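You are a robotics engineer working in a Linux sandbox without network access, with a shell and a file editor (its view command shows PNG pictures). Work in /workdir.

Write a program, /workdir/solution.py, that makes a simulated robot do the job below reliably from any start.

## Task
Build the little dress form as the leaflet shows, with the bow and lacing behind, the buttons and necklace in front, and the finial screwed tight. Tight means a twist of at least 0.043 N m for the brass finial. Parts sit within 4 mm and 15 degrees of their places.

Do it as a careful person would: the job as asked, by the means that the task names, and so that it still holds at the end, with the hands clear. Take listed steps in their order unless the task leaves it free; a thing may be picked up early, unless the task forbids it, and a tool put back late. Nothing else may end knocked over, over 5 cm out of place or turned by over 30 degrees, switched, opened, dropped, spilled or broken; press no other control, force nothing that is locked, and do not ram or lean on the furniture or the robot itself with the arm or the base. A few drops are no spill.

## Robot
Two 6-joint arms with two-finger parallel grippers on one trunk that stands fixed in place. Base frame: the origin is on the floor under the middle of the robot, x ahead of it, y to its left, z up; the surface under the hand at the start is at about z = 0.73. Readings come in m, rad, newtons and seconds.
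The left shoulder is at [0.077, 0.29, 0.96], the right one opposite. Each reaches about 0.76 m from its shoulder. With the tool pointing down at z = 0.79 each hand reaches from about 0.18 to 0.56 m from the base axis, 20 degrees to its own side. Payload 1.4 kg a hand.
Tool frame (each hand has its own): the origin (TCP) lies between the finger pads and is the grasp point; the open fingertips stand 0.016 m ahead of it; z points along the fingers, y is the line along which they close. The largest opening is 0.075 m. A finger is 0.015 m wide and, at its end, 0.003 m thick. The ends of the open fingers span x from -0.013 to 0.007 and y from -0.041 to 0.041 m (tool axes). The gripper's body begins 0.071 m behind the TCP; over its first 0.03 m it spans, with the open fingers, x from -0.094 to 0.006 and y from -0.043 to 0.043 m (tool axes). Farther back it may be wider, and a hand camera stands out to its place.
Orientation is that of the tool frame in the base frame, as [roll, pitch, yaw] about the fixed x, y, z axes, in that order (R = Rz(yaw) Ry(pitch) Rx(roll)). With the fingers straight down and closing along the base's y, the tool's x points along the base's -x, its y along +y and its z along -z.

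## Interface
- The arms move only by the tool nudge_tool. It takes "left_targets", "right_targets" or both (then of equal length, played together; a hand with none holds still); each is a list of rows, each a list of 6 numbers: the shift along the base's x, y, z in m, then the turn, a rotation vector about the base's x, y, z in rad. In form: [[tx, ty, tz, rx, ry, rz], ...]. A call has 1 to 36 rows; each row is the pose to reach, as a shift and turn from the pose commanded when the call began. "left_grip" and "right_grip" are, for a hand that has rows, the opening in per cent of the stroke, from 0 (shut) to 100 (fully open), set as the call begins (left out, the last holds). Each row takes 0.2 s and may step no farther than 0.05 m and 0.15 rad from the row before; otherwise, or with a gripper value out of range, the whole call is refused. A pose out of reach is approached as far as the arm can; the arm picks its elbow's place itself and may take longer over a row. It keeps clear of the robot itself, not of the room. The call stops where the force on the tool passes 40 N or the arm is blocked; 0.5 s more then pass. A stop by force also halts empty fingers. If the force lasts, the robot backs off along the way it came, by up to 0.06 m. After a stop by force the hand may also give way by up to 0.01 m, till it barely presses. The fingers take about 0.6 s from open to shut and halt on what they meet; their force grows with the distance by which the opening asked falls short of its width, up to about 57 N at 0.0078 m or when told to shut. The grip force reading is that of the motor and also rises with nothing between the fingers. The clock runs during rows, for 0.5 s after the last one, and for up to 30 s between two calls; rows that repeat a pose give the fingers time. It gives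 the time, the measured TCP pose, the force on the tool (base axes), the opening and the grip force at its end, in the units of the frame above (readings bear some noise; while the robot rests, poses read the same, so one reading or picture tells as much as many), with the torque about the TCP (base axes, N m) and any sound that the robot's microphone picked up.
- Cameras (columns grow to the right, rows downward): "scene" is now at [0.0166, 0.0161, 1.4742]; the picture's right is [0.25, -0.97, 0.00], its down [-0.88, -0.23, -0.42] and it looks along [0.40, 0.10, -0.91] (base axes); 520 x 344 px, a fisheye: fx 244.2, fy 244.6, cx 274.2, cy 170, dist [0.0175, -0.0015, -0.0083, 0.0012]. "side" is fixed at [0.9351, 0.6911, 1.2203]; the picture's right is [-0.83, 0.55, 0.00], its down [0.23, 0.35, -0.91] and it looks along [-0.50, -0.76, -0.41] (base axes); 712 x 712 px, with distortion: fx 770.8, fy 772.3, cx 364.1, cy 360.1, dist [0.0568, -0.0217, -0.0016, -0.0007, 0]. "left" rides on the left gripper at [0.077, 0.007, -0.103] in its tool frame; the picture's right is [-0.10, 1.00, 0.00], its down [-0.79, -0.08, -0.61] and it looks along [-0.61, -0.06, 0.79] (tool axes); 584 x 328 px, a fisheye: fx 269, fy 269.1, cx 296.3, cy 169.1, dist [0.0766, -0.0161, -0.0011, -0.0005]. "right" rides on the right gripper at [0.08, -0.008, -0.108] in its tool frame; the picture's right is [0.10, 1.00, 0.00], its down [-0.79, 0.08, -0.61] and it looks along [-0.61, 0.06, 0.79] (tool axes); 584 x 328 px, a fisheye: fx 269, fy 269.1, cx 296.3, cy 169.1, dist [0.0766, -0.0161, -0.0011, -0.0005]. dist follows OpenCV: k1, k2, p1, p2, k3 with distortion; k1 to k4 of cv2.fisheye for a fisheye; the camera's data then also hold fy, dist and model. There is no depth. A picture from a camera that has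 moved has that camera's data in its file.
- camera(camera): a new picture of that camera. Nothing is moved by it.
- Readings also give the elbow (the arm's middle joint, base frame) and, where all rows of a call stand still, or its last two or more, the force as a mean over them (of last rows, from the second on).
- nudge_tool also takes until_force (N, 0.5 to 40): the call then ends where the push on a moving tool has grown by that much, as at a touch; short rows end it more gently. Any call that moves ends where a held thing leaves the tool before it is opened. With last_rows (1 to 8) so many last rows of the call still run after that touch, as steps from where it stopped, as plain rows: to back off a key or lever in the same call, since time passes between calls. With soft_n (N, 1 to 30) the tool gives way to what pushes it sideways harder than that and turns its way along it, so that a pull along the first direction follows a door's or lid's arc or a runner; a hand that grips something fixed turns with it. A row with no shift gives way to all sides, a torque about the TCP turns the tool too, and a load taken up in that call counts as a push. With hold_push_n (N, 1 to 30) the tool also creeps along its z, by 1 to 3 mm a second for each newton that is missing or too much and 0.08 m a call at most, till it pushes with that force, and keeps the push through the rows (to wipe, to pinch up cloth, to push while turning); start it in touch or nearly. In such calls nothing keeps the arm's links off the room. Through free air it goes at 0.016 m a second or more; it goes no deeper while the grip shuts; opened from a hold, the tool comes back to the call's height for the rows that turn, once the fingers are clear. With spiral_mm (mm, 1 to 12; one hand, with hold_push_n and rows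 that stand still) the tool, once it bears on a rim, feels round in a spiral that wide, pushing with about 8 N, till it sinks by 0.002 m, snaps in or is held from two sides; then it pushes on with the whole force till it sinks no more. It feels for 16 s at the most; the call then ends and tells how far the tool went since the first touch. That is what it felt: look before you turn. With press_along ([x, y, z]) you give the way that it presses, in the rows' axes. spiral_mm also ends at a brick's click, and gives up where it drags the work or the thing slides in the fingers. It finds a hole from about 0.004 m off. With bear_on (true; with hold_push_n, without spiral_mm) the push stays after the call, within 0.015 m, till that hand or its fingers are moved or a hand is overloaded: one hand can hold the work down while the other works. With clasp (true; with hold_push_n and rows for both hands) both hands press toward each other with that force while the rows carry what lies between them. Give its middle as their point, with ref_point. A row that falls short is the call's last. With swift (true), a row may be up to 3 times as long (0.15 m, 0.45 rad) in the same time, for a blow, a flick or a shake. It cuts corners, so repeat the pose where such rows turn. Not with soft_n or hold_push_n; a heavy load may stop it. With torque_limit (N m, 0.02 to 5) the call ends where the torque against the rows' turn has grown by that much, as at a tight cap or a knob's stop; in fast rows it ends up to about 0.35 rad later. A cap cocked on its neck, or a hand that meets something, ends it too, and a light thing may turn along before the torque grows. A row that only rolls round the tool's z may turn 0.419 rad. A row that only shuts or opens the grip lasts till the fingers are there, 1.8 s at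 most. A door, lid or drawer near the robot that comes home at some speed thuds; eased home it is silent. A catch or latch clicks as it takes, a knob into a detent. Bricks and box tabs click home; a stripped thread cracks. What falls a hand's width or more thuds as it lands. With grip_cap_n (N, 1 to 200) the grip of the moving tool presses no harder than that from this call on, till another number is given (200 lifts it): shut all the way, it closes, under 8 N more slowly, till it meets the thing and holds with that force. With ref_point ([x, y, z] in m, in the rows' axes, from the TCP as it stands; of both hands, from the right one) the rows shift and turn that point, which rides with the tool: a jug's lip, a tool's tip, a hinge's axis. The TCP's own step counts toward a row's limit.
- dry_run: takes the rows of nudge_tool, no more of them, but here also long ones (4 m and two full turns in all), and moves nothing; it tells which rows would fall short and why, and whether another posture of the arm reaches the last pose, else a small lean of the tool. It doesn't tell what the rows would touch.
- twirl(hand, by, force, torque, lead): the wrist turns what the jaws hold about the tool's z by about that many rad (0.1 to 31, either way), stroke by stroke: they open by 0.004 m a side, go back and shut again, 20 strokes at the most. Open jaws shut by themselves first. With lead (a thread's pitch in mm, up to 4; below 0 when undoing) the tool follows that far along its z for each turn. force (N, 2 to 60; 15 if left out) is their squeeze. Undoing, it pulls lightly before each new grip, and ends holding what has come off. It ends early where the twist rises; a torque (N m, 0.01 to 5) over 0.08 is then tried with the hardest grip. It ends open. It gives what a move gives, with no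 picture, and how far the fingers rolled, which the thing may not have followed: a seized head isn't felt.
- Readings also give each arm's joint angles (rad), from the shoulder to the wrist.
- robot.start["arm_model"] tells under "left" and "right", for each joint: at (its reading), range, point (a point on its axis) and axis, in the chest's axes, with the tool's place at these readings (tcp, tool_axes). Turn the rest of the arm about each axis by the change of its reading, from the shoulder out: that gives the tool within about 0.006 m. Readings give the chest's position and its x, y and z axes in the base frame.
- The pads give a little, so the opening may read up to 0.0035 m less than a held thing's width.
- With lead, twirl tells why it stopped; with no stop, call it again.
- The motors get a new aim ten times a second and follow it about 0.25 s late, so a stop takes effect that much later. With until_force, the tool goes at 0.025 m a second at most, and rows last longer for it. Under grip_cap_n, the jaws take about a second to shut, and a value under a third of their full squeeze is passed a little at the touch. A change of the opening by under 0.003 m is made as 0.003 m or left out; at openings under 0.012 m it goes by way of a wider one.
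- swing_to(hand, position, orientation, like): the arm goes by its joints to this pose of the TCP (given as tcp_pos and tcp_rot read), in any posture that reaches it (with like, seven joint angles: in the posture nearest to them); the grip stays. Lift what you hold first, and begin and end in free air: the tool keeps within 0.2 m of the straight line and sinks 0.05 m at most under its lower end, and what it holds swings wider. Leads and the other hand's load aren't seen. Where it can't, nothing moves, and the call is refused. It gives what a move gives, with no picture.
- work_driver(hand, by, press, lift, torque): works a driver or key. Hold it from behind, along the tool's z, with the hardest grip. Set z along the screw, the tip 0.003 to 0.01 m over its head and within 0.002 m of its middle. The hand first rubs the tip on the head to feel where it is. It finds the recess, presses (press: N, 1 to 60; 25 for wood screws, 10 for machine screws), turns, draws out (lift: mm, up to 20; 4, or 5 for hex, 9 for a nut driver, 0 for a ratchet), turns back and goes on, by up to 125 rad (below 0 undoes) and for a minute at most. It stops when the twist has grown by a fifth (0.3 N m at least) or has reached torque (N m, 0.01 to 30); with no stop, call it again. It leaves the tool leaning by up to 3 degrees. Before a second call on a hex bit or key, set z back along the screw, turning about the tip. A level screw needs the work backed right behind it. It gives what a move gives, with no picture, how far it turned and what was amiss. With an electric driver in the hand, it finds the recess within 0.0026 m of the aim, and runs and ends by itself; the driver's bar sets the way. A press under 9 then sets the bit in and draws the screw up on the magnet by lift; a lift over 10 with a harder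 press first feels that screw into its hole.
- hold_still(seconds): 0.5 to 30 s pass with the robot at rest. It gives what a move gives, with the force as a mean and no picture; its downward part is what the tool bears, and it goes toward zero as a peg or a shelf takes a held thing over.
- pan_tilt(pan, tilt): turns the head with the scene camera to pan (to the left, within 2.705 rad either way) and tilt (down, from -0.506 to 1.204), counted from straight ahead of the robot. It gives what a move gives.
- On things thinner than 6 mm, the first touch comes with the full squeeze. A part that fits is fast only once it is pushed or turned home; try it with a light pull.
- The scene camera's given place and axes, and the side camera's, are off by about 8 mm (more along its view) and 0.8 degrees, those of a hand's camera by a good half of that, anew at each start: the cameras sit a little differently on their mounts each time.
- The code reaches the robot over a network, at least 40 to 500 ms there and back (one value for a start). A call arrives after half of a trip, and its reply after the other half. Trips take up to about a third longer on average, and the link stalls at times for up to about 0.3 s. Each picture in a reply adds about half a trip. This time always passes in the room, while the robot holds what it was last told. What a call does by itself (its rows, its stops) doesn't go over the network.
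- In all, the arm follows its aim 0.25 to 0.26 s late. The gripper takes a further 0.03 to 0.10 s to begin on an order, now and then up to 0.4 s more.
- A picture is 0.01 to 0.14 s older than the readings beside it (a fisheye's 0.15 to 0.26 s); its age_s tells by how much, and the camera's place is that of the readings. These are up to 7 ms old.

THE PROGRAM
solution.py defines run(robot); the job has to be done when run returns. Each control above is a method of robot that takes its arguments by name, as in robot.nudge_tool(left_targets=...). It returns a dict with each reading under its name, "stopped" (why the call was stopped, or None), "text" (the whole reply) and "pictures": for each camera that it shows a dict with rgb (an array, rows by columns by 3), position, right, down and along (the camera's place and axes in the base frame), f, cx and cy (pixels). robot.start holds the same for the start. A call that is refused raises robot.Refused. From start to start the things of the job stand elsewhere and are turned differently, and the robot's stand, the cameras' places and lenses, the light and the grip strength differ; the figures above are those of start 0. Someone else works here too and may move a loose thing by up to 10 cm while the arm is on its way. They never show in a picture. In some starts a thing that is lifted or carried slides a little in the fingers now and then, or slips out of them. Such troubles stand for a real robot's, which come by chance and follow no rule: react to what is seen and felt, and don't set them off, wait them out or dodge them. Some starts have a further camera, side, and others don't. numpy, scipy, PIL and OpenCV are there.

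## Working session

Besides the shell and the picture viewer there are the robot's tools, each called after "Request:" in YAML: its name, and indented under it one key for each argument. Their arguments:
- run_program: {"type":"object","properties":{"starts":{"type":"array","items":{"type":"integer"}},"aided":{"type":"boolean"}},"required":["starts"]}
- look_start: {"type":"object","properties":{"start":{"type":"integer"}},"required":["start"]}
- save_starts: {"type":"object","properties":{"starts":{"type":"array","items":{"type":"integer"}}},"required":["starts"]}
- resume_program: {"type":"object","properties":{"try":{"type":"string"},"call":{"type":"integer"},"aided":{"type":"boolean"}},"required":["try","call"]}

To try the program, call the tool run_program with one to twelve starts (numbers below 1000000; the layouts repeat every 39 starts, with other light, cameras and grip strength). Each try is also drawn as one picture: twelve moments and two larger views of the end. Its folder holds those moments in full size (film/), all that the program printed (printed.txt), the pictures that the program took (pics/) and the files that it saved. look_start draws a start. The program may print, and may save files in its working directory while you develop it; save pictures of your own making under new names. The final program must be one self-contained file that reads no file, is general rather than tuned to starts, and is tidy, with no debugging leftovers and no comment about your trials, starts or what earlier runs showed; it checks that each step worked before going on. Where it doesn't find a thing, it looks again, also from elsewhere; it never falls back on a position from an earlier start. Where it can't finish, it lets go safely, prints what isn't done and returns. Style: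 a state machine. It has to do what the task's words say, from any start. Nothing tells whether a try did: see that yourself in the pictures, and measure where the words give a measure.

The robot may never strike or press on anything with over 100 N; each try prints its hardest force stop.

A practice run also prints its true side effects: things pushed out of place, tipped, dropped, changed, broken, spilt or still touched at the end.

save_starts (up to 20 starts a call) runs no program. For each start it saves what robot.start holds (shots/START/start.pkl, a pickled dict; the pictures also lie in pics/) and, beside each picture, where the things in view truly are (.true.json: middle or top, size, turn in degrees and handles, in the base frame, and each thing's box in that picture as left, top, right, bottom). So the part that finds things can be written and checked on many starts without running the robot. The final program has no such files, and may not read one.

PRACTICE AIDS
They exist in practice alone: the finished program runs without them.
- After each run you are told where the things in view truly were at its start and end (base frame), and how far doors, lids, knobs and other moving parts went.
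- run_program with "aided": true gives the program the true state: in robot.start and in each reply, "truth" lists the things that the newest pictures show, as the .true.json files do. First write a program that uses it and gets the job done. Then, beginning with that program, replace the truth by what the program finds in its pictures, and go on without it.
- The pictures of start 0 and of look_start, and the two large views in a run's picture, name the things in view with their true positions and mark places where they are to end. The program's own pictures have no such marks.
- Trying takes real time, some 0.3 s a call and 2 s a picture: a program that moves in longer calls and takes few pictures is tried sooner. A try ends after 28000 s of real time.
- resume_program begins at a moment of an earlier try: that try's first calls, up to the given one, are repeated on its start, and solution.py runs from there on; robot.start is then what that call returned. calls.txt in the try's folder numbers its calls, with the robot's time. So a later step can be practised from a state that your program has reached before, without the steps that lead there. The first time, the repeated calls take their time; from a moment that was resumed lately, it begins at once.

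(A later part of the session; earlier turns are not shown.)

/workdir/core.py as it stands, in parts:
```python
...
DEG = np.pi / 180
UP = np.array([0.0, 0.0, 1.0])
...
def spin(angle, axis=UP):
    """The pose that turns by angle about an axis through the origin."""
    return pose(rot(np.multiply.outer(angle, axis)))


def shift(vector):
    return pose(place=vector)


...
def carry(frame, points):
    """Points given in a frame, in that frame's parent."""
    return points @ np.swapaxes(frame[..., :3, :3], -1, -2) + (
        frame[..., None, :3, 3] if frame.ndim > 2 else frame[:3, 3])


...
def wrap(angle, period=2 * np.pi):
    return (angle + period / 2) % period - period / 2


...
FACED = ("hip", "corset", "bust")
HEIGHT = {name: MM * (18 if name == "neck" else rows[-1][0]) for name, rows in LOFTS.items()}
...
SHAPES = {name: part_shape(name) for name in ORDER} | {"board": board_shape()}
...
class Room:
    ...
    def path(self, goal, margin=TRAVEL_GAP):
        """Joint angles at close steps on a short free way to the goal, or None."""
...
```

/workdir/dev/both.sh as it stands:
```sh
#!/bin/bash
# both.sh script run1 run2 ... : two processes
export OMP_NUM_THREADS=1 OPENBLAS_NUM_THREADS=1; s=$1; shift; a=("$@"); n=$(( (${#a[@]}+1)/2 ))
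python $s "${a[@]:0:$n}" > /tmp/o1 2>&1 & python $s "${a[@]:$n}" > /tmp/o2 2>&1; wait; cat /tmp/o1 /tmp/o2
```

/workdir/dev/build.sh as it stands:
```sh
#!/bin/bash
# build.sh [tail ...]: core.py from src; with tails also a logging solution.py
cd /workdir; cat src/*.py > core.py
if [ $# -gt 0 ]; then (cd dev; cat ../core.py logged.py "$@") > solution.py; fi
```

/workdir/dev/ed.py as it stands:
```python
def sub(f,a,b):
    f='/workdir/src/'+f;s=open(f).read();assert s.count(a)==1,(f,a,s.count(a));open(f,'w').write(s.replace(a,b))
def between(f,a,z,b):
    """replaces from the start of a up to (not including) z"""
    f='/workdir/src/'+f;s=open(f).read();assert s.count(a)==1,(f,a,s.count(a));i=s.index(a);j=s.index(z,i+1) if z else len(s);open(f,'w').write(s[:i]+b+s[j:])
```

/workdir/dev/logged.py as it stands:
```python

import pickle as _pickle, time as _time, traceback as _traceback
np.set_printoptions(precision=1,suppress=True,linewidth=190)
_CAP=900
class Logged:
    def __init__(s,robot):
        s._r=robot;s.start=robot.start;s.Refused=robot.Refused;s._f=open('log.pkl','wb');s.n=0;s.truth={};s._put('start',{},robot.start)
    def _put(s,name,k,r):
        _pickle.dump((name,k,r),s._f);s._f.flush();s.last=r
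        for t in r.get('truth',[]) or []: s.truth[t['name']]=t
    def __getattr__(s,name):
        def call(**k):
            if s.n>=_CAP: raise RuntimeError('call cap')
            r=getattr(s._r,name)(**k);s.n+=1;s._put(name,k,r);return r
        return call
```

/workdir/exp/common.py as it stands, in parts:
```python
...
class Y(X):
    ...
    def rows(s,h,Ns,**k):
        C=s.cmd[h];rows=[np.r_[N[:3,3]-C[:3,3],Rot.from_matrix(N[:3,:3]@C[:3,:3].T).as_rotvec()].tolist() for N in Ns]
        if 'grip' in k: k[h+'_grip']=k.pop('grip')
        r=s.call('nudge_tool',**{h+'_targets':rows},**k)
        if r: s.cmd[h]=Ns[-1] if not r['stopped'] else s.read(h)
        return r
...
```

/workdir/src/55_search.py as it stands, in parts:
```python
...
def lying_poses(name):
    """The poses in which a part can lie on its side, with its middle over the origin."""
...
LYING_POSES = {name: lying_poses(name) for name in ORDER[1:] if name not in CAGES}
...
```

```bash
cd /workdir/dev; cat > /tmp/e3.py <<'EOF'
import sys; sys.path.insert(0,'/workdir/dev')
from ed import *
f='55_search.py'
between(f,'def lying_poses(name):','LYING_POSES =','''def lying_poses(name):
    """The poses in which a part can lie on its side, with its middle over the origin."""
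    shape, leans = SHAPES[name], np.arange(0, 360 if name in FACED else 180, 2) * DEG
    z = np.linspace(0, shape.rows[-1, 0], 100)
    a, b, y = (np.interp(z, shape.rows[:, 0], shape.rows[:, i]) for i in (1, 2, 3))
    centre = np.average(np.c_[0 * z, y, z], 0, a * b)
    frames = spin(leans, (1, 0, 0)) @ shift(-HEIGHT[name] / 2 * UP)
    lowest = carry(frames, shape.edges[:, :3])[..., 2].min(-1)
    heights = carry(frames, centre[None])[:, 0, 2] - lowest
    stable = (heights == ndimage.minimum_filter1d(heights, 9)) & (abs(abs(wrap(leans)) - 1.9) < 0.8)
    return (shift(np.outer(-lowest, UP)) @ frames)[stable]


''')
EOF
python /tmp/e3.py; bash build.sh; python - <<'EOF'
from util import *
for n,F in LYING_POSES.items(): print(n,np.round(np.degrees(np.arctan2(F[:,2,1],F[:,2,2]))),np.round(F[:,2,3]*1000,1))
EOF
bash both.sh t_find.py 023_start0 023_start1 024_start5 024_start6 024_start7 024_start10 024_start16 024_start17 024_start19 024_start23 024_start27 024_start29 024_start32 024_start36 028_start0 028_start2 028_start5 028_start7 028_start10 028_start24 | grep -v "^0" | cut -c1-330
```

```text
column [90.] [13.3]
hip [ 108. -124.  -70.] [22.6 28.3 23.6]
corset [  78.  150. -140.  -88.] [14.4 38.7 35.  15.2]
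bust [ 114. -108.] [23.5 20.9]
neck [ 88. 136.] [10.9 20.2]
finial [90.] [8.5]
     foo 0.86 0.3mm -3d | col 0.76 0.8mm -3d | lar 0.75 1.1mm 0d | mid 0.69 0.7mm 0d | sma 0.68 0.7mm -0d | hip 0.67/f0.33 0.9mm 1d | cor 0.69/f0.44 0.2mm 2d | bus 0.72/f0.51 0.5mm 0d | nec 0.77 1.0mm 0d | fin 0.57/f0.52 1.8mm lean86/90 dy2
     foo 0.78 0.6mm -5d | col 0.79 0.8mm 2d | lar 0.73 0.4mm 0d | mid 0.67 0.3mm -0d | sma 0.77 0.7mm 0d | hip 0.71/f0.45 0.6mm -1d | cor 0.76/f0.48 0.7mm 1d | bus 0.75/o0.37/f0.53 0.9mm -0d | nec 0.77/o0.46 0.0mm 0d | fin 0.52/f0.38 1.1mm lean91/90 dy-2
     foo 0.82 1.3mm -5d | col 0.69 0.3mm 6d | lar 0.76 1.2mm 0d | mid 0.72 1.1mm -0d | sma 0.71 1.7mm -0d | hip 0.65/f0.46 0.8mm 2d | cor 0.70/f0.42 0.9mm 2d | bus 0.76/f0.51 1.6mm -1d | nec 0.78 0.8mm 0d | fin 0.57/f0.41 1.6mm lean0/0 dy-61
     foo 0.86 0.4mm -1d | col 0.73 0.8mm -3d | lar 0.73 0.9mm 0d | mid 0.71 0.7mm 0d | sma 0.70 1.2mm 0d | hip 0.66/f0.49 0.8mm 1d | cor 0.68/f0.55 0.3mm 2d | bus 0.76/f0.49 0.8mm -0d | nec 0.77 0.6mm 0d | fin 0.56/f0.41 0.8mm lean90/90 dy-1
     foo 0.83 1.1mm -2d | col 0.68 0.8mm 2d | lar 0.64 1.1mm 0d | mid 0.62 0.3mm 0d | sma 0.61 1.6mm -0d | hip MISSING 0.46 | cor 0.71/f0.51 1.8mm 1d | bus 0.74/o0.41/f0.59 1.2mm 0d | nec 0.75 1.0mm 0d | fin 0.65/f0.38 1.4mm lean87/90 dy2
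     foo 0.70 0.5mm -11d | col 0.63 0.6mm -3d | lar 0.64 0.5mm -0d | mid 0.58 0.7mm 0d | sma 0.59 0.9mm -0d | hip 0.66/f0.38 0.9mm 2d | cor 0.71/o0.36/f0.53 0.7mm 0d | bus 0.64/o0.34/f0.36 7.7mm -1d lean18/18 | nec 0.71 0.6mm 0d | fin 0.57/f0.33 0.5mm lean89/90 dy4
     foo 0.78 0.7mm -4d | col 0.78 1.8mm -6d | lar 0.69 1.5mm 0d | mid 0.74 0.3mm 0d | sma 0.75 2.3mm -0d | hip 0.65/f0.44 1.6mm 3d | cor 0.68/f0.47 1.3mm 0d | bus 0.76/o0.36/f0.43 3.3mm 0d | nec 0.76 0.4mm 0d | fin 0.59 2.6mm lean86/90 dy-0
     foo 0.81 0.8mm -12d | col 0.78 1.6mm 9d | lar 0.69 1.1mm -0d | mid 0.74 1.2mm 0d | sma 0.74 0.8mm -0d | hip 0.65/f0.40 2.0mm 0d | cor 0.70/o0.30/f0.44 0.3mm 1d | bus 0.64/f0.46 1.8mm 0d | nec 0.76 1.2mm 0d | fin 0.52/f0.36 1.6mm lean89/90 dy1
     foo 0.73 0.2mm 4d | col 0.60/o0.28 0.9mm 1d | lar 0.69 0.5mm 0d | mid 0.66 0.9mm -0d | sma 0.74 0.5mm -0d | hip 0.65/f0.43 4.7mm 5d lean14/13 | cor 0.65/o0.32/f0.51 0.2mm 1d | bus 0.74/f0.51 0.4mm 0d | nec 0.77 0.0mm 0d | fin 0.63/f0.36 0.8mm lean88/90 dy-1
     foo 0.86 1.4mm 3d | col 0.74 0.8mm 7d | lar 0.71 1.1mm 0d | mid 0.76 1.1mm -0d | sma 0.77 1.6mm -0d | hip 0.75/o0.35/f0.51 6.7mm -6d lean15/14 | cor 0.70/o0.40/f0.48 1.3mm 2d | bus 0.77/f0.55 2.1mm -0d | nec 0.74/o0.42 1.1mm 0d | fin 0.74/f0.35 1.2mm lean89/90 dy0
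     foo 0.73 0.6mm -8d | col 0.71 0.5mm -2d | lar 0.70 1.0mm -0d | mid 0.69 1.2mm 0d | sma 0.63 0.8mm 0d | hip 0.67/f0.43 0.5mm -1d | cor 0.70/o0.39/f0.49 0.7mm 1d | bus 0.73/f0.46 0.8mm -0d | nec 0.74 1.3mm 0d | fin 0.48/f0.37 0.4mm lean97/98 dy1
     foo 0.77 0.2mm 2d | col 0.73 0.5mm 3d | lar 0.64 0.9mm 0d | mid 0.69 0.4mm -0d | sma 0.62 0.8mm 0d | hip 0.69/f0.56 6.2mm -1d lean18/17 | cor 0.69/o0.35/f0.44 0.9mm 1d | bus 0.75/f0.50 0.3mm -1d | nec 0.74 0.8mm 0d | fin 0.61 0.5mm lean0/0 dy-28
     foo 0.79 0.3mm -4d | col 0.60 0.7mm -2d | lar 0.64 1.1mm 0d | mid 0.56 0.5mm 0d | sma 0.69 0.7mm -0d | hip 0.57/o0.38/f0.38 0.8mm -2d | cor 0.66/o0.38/f0.43 1.1mm 2d | bus 0.71/o0.00/f0.47 0.8mm 1d | nec 0.68 0.2mm 0d | fin 0.55/f0.35 1.4mm lean90/90 dy-2
     foo 0.81 0.2mm 6d | col 0.75 0.7mm 8d | lar 0.66 0.6mm 0d | mid 0.67 0.5mm 0d | sma 0.67 0.4mm -0d | hip 0.66/f0.50 6.5mm 3d lean21/21 | cor 0.69/f0.41 0.3mm 1d | bus 0.76/o0.44/f0.49 0.3mm -0d | nec 0.76 0.2mm 0d | fin 0.60/f0.40 0.4mm lean0/0 dy-73
     foo 0.81 0.4mm -3d | col 0.72 0.7mm -1d | lar 0.75 0.7mm 0d | mid 0.65 0.7mm 0d | sma 0.68 0.9mm -0d | hip 0.64/f0.33 0.9mm 2d | cor 0.67/f0.48 0.4mm 0d | bus 0.73/o0.38/f0.51 0.4mm 0d | nec 0.78 0.6mm 0d | fin 0.62/f0.55 1.6mm lean87/90 dy2
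     foo 0.84 1.3mm -1d | col 0.73 1.2mm 5d | lar 0.70 1.2mm 0d | mid 0.66 1.8mm 0d | sma 0.69 1.3mm -0d | hip 0.65/f0.47 1.9mm 3d | cor 0.74/o0.36/f0.50 0.5mm 1d | bus 0.78/f0.48 2.0mm 0d | nec 0.75 1.0mm 0d | fin 0.59/f0.41 1.9mm lean90/90 dy-4
     foo 0.87 1.1mm -2d | col 0.71 0.3mm 3d | lar 0.74 1.0mm -0d | mid 0.71 1.0mm -0d | sma 0.71 1.5mm -0d | hip 0.68/f0.46 0.6mm 1d | cor 0.71/f0.39 1.0mm 1d | bus 0.76/f0.49 1.4mm -1d | nec 0.77 0.8mm 0d | fin 0.55/f0.39 1.4mm lean0/0 dy-57
     foo 0.83 1.1mm -3d | col 0.68 0.9mm 1d | lar 0.66 1.0mm 0d | mid 0.62 0.4mm 0d | sma 0.61 1.6mm -0d | hip MISSING 0.44 | cor 0.70/f0.52 1.8mm 2d | bus 0.77/o0.37/f0.61 1.2mm 0d | nec 0.74 1.0mm 0d | fin 0.67/f0.36 1.5mm lean87/90 dy4
     foo 0.71 0.4mm -7d | col 0.57 0.5mm 1d | lar 0.65 0.6mm 0d | mid 0.60 0.9mm 0d | sma 0.57 0.8mm -0d | hip 0.63/f0.36 1.2mm 2d | cor 0.62/o0.42/f0.43 0.5mm 0d | bust MISSING 0.43 | nec 0.74 0.6mm 0d | fin 0.59/o0.47/f0.35 0.4mm lean90/90 dy4
     foo 0.77 1.6mm -2d | col 0.73 1.2mm 3d | lar 0.75 0.6mm -0d | mid 0.75 1.0mm -0d | sma 0.77 0.7mm -0d | hip 0.64/o0.48/f0.34 0.8mm -0d | cor 0.76/o0.34/f0.47 0.6mm 1d | bus 0.77/o0.35/f0.53 1.1mm -1d | nec 0.71 0.8mm 0d | fin 0.68/f0.38 1.0mm lean89/90 dy-2
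```

```bash
cd /workdir; for s in 0 2 5 7 10 24; do echo -n "$s: "; grep -o "foo([^)]*)" runs/028_start$s/notes.txt | cut -d'|' -f2 | uniq -c | awk '{printf "%s(x%s) ",$2,$1}' | cut -c1-200; done; grep -n -A45 "STATE fetch column" runs/028_start24/notes.txt | sed -n '12,46p' | sed 's/look \(.\) .*\(col:[^ ]*\).*||/look \1 \2/' | cut -c1-150
```

```text
0: -2(x34) -1(x125) 
2: -2(x1) -1(x17) -0(x1) -1(x2) -0(x3) 0(x134) 1(x5) 2(x36) 1(x22) 
5: -2(x5) -3(x1) -4(x108) 
7: -2(x14) -1(x113) 
10: -6(x11) -5(x1) -4(x3) -3(x4) -2(x137) -1(x57) -2(x1) -1(x1) -2(x3) -1(x1) 
24: -2(x2) -1(x1) -0(x12) -1(x2) -0(x1) -1(x34) -0(x129) 0(x44) -0(x1) 0(x4) -0(x10) -1(x6) 
154-[142 t239 c57] travel l off [-0.1  0.  -0.3  0.4 -0.1  0.1]
155-[143 t243 c57] travel r off [ 0.2 -0.3  0.4 -0.1  0.6 -0.1]
156-[143 t243 c57] watch True
157-[144 t243 c57] look l col:0.95/0.75/113 foo(7.9,0.4,0.7|-1|0/0) col(7.1,0.5,0.7|0|0/1)
158-[145 t243 c57] look r col:0.95/0.77/69 foo(7.9,0.5,0.8|-1|0/0) col(7.0,0.4,0.4|-0|1/1)
159-[146 t245 c58] glide l miss [ 1.  -0.8  1.5] [ 0.3 -0.1 -0.3]
160-[147 t245 c58] look l col:0.95/0.73/107 foo(7.9,0.5,0.7|-1|0/0) col(7.8,0.9,-0.2|-0|0/0)
161-[148 t245 c58] look r col:0.95/0.75/63 foo(7.9,0.5,0.7|-1|0/0) col(7.6,0.9,-0.5|0|1/0)
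162-[149 t247 c58] glide l miss [-0.1  0.6 -2.1] [0.2 0.1 0.1]
163-[150 t247 c58] look l col:0.95/0.74/109 foo(7.9,0.5,0.7|-1|0/0) col(7.9,0.3,-0.6|-0|1/0)
164-[151 t247 c59] look r col:0.94/0.78/64 foo(7.9,0.5,0.7|-1|0/0) col(7.8,0.3,-0.7|-1|1/0)
165-[152 t248 c59] glide l miss [ 0.1  0.7 -1. ] [ 0.2  0.1 -0. ]
166-[153 t248 c59] look l col:0.94/0.72/109 foo(7.9,0.5,0.7|-0|0/0) col(7.3,1.0,-0.4|-1|0/0)
167-[154 t248 c59] look r col:0.95/0.74/63 foo(7.9,0.5,0.7|-0|0/0) col(7.2,0.9,-0.6|-0|0/0)
168-[155 t250 c59] glide l miss [ 1.6 -0.7  3.7] [-0.2 -0.3 -0.1]
169-[155 t250 c59] STATE recover the column doesn't go on @lower:2140 < fit:2147 < fit:2482 < g:2592
170-[156 t252 c59] glide l miss [ 0.9 -1.3  1. ] [-0.5 -0.4 -0.1]
171-[156 t252 c59] STATE decide 
172-[156 t252 c59] STATE fit 
173-[157 t257 c59] travel r off [ 0.6 -0.3  0.8 -0.6 -0.3  0.8]
174-[158 t258 c59] travel l off [-0.1 -0.3  0.1 -0.3 -0.3 -0.1]
175-[159 t263 c60] travel r off [ 0.1 -0.5  0.6  0.2  0.3  0.2]
176-[159 t263 c60] watch True
177-[160 t263 c60] look l col:0.96/0.72/110 foo(7.9,0.6,0.7|-0|0/0) col(7.4,0.7,0.2|1|1/1)
178-[161 t263 c60] look r col:0.92/0.61/69 foo(7.7,0.6,0.8|-0|0/0) col(7.0,0.6,0.0|1|1/1)
179-[162 t266 c60] glide l miss [-1.4  0.5  0. ] [-0.3  0.3  0.1]
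180-[163 t266 c61] look l col:0.95/0.69/108 foo(7.7,0.6,0.8|-0|0/0) col(7.4,0.5,0.3|1|0/0)
181-[164 t266 c61] look r col:0.95/0.73/66 foo(7.7,0.6,0.8|-0|0/0) col(7.3,0.4,0.1|1|1/0)
182-[165 t267 c61] glide l miss [0.5 0.2 0.3] [-0.   0.   0.2]
183-[166 t267 c61] look l col:0.94/0.71/108 foo(7.7,0.6,0.8|-0|0/0) col(7.4,0.9,0.4|1|0/0)
184-[167 t267 c62] look r col:0.92/0.73/66 foo(7.7,0.6,0.8|-0|0/0) col(7.2,1.0,0.1|1|0/0)
185-[168 t269 c62] glide l miss [ 0.9 -0.4  1.8] [0.  0.  0.2]
186-[169 t271 c62] glide l miss [ 0.6 -0.3  5.7] [-0.2 -0.2  0.3]
187-[169 t271 c62] STATE recover the column doesn't go on @lower:2140 < fit:2148 < fit:2482 < g:2592
188-[170 t273 c62] glide l miss [ 0.4 -0.1 -1.8] [-0.1 -0.3 -0. ]
```

```bash
cd /workdir && ls src dev && wc -l src/*.py && cat dev/build.sh && cat src/10_geometry.py src/20_kinematics.py
```

```text
dev:
both.sh
build.sh
ed.py
fit_small.py
fitfinger.py
fitshape.py
logged.py
mk_small.py
resume.sh
s_arm.py
s_depth.py
s_lower.py
s_recon.py
t_arm.py
t_arm2.py
t_bias.py
t_box.py
t_busy.py
t_cal.py
t_creep.py
t_crop.py
t_find.py
t_head.py
t_kin.py
t_lay.py
t_ortho.py
t_plan.py
t_track.py
t_track2.py
util.py
v_crop.py
v_over.py
v_small.py
x_full.py
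x_survey.py
z.py

src:
10_geometry.py
20_kinematics.py
30_shapes.py
32_tables.py
34_parts.py
40_belief.py
50_vision.py
55_search.py
60_room.py
70_rig.py
75_views.py
80_plans.py
85_handling.py
88_finial.py
90_builder.py
   112 src/10_geometry.py
   118 src/20_kinematics.py
   132 src/30_shapes.py
    34 src/32_tables.py
    38 src/34_parts.py
   163 src/40_belief.py
   368 src/50_vision.py
   241 src/55_search.py
   169 src/60_room.py
   143 src/70_rig.py
    87 src/75_views.py
   250 src/80_plans.py
   340 src/85_handling.py
   176 src/88_finial.py
   187 src/90_builder.py
  2558 total
#!/bin/bash
# build.sh [tail ...]: core.py from src; with tails also a logging solution.py
cd /workdir; cat src/*.py > core.py
if [ $# -gt 0 ]; then (cd dev; cat ../core.py logged.py "$@") > solution.py; fi
"""Builds the little dress form with two arms and their hand cameras.

The program keeps one Gaussian belief over the errors of both arms and the poses of the
board and of all parts.  Every picture corrects it by the edges of the parts' known shapes.
A planner picks hand, grasp and path on that belief, and a state machine (class Builder)
takes the steps of the leaflet, checking each of them before it goes on.
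"""
import copy
from collections import namedtuple

import cv2
import numpy as np
from scipy import ndimage
from scipy.sparse import csgraph
from scipy.spatial.transform import Rotation

cv2.setNumThreads(1)

MM = 0.001
DEG = np.pi / 180
UP = np.array([0.0, 0.0, 1.0])


# ---------------------------------------------------------------------------------------
# Rigid motions.  A pose is a 4 x 4 matrix; all helpers take stacks of them, too.
# ---------------------------------------------------------------------------------------

def rot(vector):
    vector = np.array(vector, float)
    return Rotation.from_rotvec(vector.reshape(-1, 3)).as_matrix().reshape(vector.shape + (3,))


def rotvec(matrix):
    return Rotation.from_matrix(matrix.reshape(-1, 3, 3)).as_rotvec().reshape(matrix.shape[:-1])


def pose(turn=np.eye(3), place=(0.0, 0.0, 0.0)):
    turn, place = np.asarray(turn, float), np.asarray(place, float)
    result = np.zeros(np.broadcast_shapes(turn.shape[:-2], place.shape[:-1]) + (4, 4))
    result[..., :3, :3], result[..., :3, 3], result[..., 3, 3] = turn, place, 1.0
    return result


def spin(angle, axis=UP):
    """The pose that turns by angle about an axis through the origin."""
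    return pose(rot(np.multiply.outer(angle, axis)))


def shift(vector):
    return pose(place=vector)


def invert(frame):
    back = np.swapaxes(frame[..., :3, :3], -1, -2)
    return pose(back, -(back @ frame[..., :3, 3:])[..., 0])


def carry(frame, points):
    """Points given in a frame, in that frame's parent."""
    return points @ np.swapaxes(frame[..., :3, :3], -1, -2) + (
        frame[..., None, :3, 3] if frame.ndim > 2 else frame[:3, 3])


def nudged(frame, step):
    """A pose shifted by step[:3] and turned by step[3:] about its origin, in the parent's axes."""
    return pose(rot(step[..., 3:]) @ frame[..., :3, :3], frame[..., :3, 3] + step[..., :3])


def gap(start, end):
    """The step that nudges one pose into another."""
    turn = end[..., :3, :3] @ np.swapaxes(start[..., :3, :3], -1, -2)
    return np.concatenate([end[..., :3, 3] - start[..., :3, 3], rotvec(turn)], -1)


def length(vector):
    return np.sqrt(np.einsum("...i,...i->...", vector, vector))


def unit(vector):
    return vector / (length(vector)[..., None] + 1e-12)


def dot(a, b):
    return np.einsum("...i,...i->...", a, b)


def skew(v):
    return np.array([[0, -v[2], v[1]], [v[2], 0, -v[0]], [-v[1], v[0], 0]])


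def wrap(angle, period=2 * np.pi):
    return (angle + period / 2) % period - period / 2


def yaw_of(frame):
    return np.arctan2(frame[..., 1, 0] - frame[..., 0, 1], frame[..., 0, 0] + frame[..., 1, 1])


def lean_of(frame):
    return np.arccos(np.clip(frame[..., 2, 2], -1, 1))


def grid(*axes):
    """All combinations of the given values, as one flat array for each."""
    return [a.ravel() for a in np.meshgrid(*axes, indexing="ij")]


def tool_turn(heading, tilt):
    """The tool pointing down, swung by tilt toward heading, with its camera trailing behind."""
    return spin(heading) @ spin(-tilt, (0.0, 1.0, 0.0)) @ pose(np.diag([-1.0, 1.0, -1.0]))


# ---------------------------------------------------------------------------------------
# The arms' kinematics and bulk.
# ---------------------------------------------------------------------------------------

SIDE = {"left": 1, "right": -1}
OTHER = {"left": "right", "right": "left"}
JOINTS_READ = [0, 1, 3, 4, 5, 6]
JOINT_LOW = np.array([-1.9, -1.3, 0.42, -1.536, 0.035, -2.059])
JOINT_HIGH = np.array([1.9, 2.059, 2.95, 1.536, 3.107, 2.059])
UPPER_ARM, FOREARM, FOREARM_BEND = 0.264, np.hypot(0.245, 0.06), np.arctan2(0.06, 0.245)
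SHOULDER_OUT, WRIST_LINK = 0.02, 0.074
WRIST_IN_TOOL = np.array([-0.044, 0.0, -0.1663])
LINK_WEIGHTS = 9.81 * np.array([0.0, 1.47, 0.98, 0.47, 0.4, 0.7])
STROKE = 0.075

Chain = namedtuple("Chain", "tool pivots axes")


def arm_base(side):
    return np.array([0.06, 0.3 * side, 0.96])


def forward(side, q):
    """The tool's pose and each joint's pivot and axis at the joint angles q."""
    cos, sin = np.cos, np.sin
    q1, q2, q3, q4, q5, q6 = np.moveaxis(np.asarray(q, float)[..., None], -2, 0)
    out = np.concatenate([cos(q1), -side * sin(q1), 0 * q1], -1)
    across = np.concatenate([side * sin(q1), cos(q1), 0 * q1], -1)
    shoulder = arm_base(side) + SHOULDER_OUT * out
    elbow = shoulder + UPPER_ARM * (sin(q2) * out + cos(q2) * UP)
    slope = q2 + q3 - FOREARM_BEND
    knuckle = elbow + FOREARM * (sin(slope) * out + cos(slope) * UP)
    pitch = q2 + q3 + q4
    link, hinge = sin(pitch) * out + cos(pitch) * UP, cos(pitch) * out - sin(pitch) * UP
    wrist = knuckle + WRIST_LINK * link
    z = sin(q5) * link - side * cos(q5) * across
    flank = sin(q5) * across + side * cos(q5) * link
    x, y = cos(q6) * hinge - side * sin(q6) * flank, cos(q6) * flank + side * sin(q6) * hinge
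    turn = np.stack([x, y, z], -1)
    pivots = np.stack([arm_base(side) + 0 * out, shoulder, elbow, knuckle, wrist, wrist], -2)
    axes = np.stack([-side * UP + 0 * out, across, across, across, -side * hinge, -side * z], -2)
    return Chain(pose(turn, wrist - turn @ WRIST_IN_TOOL), pivots, axes)


def inverse(side, tool):
    """The joint angles that reach a tool pose; NaN where it is too far."""
    x, z = tool[..., :3, 0], tool[..., :3, 2]
    wrist = tool[..., :3, 3] + tool[..., :3, :3] @ WRIST_IN_TOOL - arm_base(side)
    out = unit(wrist * [1, 1, 0])
    across = np.cross(UP, out)
    sideways = dot(z, across)
    link = unit(z - sideways[..., None] * across)
    knuckle = wrist - WRIST_LINK * link
    reach, height = dot(knuckle, out) - SHOULDER_OUT, knuckle[..., 2]
    fold = (reach**2 + height**2 - UPPER_ARM**2 - FOREARM**2) / (2 * UPPER_ARM * FOREARM)
    fold = np.where(abs(fold) < 1, np.arccos(np.clip(fold, -1, 1)), np.nan)
    q2 = np.arctan2(reach, height) - np.arctan2(FOREARM * np.sin(fold),
                                                UPPER_ARM + FOREARM * np.cos(fold))
    q3 = fold + FOREARM_BEND
    pitch = np.arctan2(dot(link, out), link[..., 2]) % (2 * np.pi)
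    hinge = np.cross(across, link)
    roll = np.arctan2(dot(x, np.cross(z, hinge)), dot(x, hinge))
    return np.stack([-side * np.arctan2(out[..., 1], out[..., 0]), q2, q3, pitch - q2 - q3,
                     np.pi / 2 + side * np.arcsin(np.clip(sideways, -1, 1)), -side * roll], -1)


def joint_room(q):
    """How far the nearest joint is from the end of its range; below zero out of reach."""
    return np.nan_to_num(np.minimum(q - JOINT_LOW, JOINT_HIGH - q).min(-1), nan=-1.0)


def gravity_torques(chain):
    pivots, ahead = chain.pivots, chain.tool[..., None, :3, 2]
    centres = np.concatenate([(pivots[..., :4, :] + pivots[..., 1:5, :]) / 2,
                              pivots[..., 4:, :] + [[0.02], [0.08]] * ahead], -2)
    moments = np.flip(np.cumsum(np.flip(centres * LINK_WEIGHTS[:, None], -2), -2), -2)
    borne = np.cumsum(LINK_WEIGHTS[::-1])[::-1]
    return dot(chain.axes, np.cross(moments - pivots * borne[:, None], -UP))


def camera_mount(side):
    along, right = np.array([-0.6095, -0.0595 * side, 0.7905]), np.array([-0.0975 * side, 0.9953, 0])
    turn = rot(rotvec(np.stack([right, np.cross(along, right), along], -1)))
    return pose(turn, [0.0798, 0.0078 * side, -0.108])


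# Balls (x, y, z, radius in mm, tool frame) that fill a shut finger and the rest of the hand.
FINGER_BALLS = MM * np.array([
    (4.5, 1.5, 14.5, 1.5), (-3, 1.5, 14.5, 1.5), (4, 2.2, 6, 2.5), (-10, 2.2, 6, 2.5),
    (3, 3, -4, 4), (-8, 3, -4, 4), (-18, 3, -4, 4), (1, 4.5, -16, 6), (-13, 4.5, -16, 6),
    (-27, 4.5, -16, 6), (-2, 8, -30, 10), (-21, 8, -30, 10), (-39, 8, -30, 10),
    (-5, 12, -45, 14), (-30, 12, -45, 14), (-55, 12, -45, 14),
    (-7, 13, -63, 16), (-32, 13, -63, 16), (-57, 13, -63, 16), (-80, 13, -63, 16)])
HAND_BALLS = MM * np.array(
    [(x, y, -84, 21) for x in (-8, -44, -80) for y in (-33, 0, 33)]
    + [(-44, 0, -112, 35), (-44, 0, -142, 36), (-44, 0, -172, 42), (-82, 0, -106, 21),
       (5, 0, -118, 11), (26, 0, -116, 11), (47, 0, -114, 11), (66, 0, -112, 14),
       (84, 0, -112, 25)])


def hand_balls(width):
    finger = FINGER_BALLS + [0, width / 2, 0, 0]
    return np.vstack([finger, finger * [1, -1, 1, 1], HAND_BALLS])


def arm_balls(side, q, riders):
    """Centres and radii of balls round the arm's links and of those that ride on its tool."""
    chain = forward(side, q)
    _, shoulder, elbow, knuckle, wrist, _ = np.moveaxis(chain.pivots, -2, 0)
    hinge = side * chain.axes[..., 4, :]
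    crook = elbow + 0.06 * np.cross(unit(knuckle - elbow), chain.axes[..., 2, :])
    links = [wrist + 0.052 * hinge, knuckle + 0.03 * hinge, knuckle, elbow]
    links += [crook + share * (knuckle - crook) for share in (0.1, 0.35, 0.6, 0.8)]
    links += [shoulder + share * (elbow - shoulder) for share in (0.5, 0.75)]
    radii = np.r_[riders[:, 3], 0.042, 0.04, 0.045, 0.055, [0.046] * 6]
    return np.concatenate([carry(chain.tool, riders[:, :3]), np.stack(links, -2)], -2), radii
```

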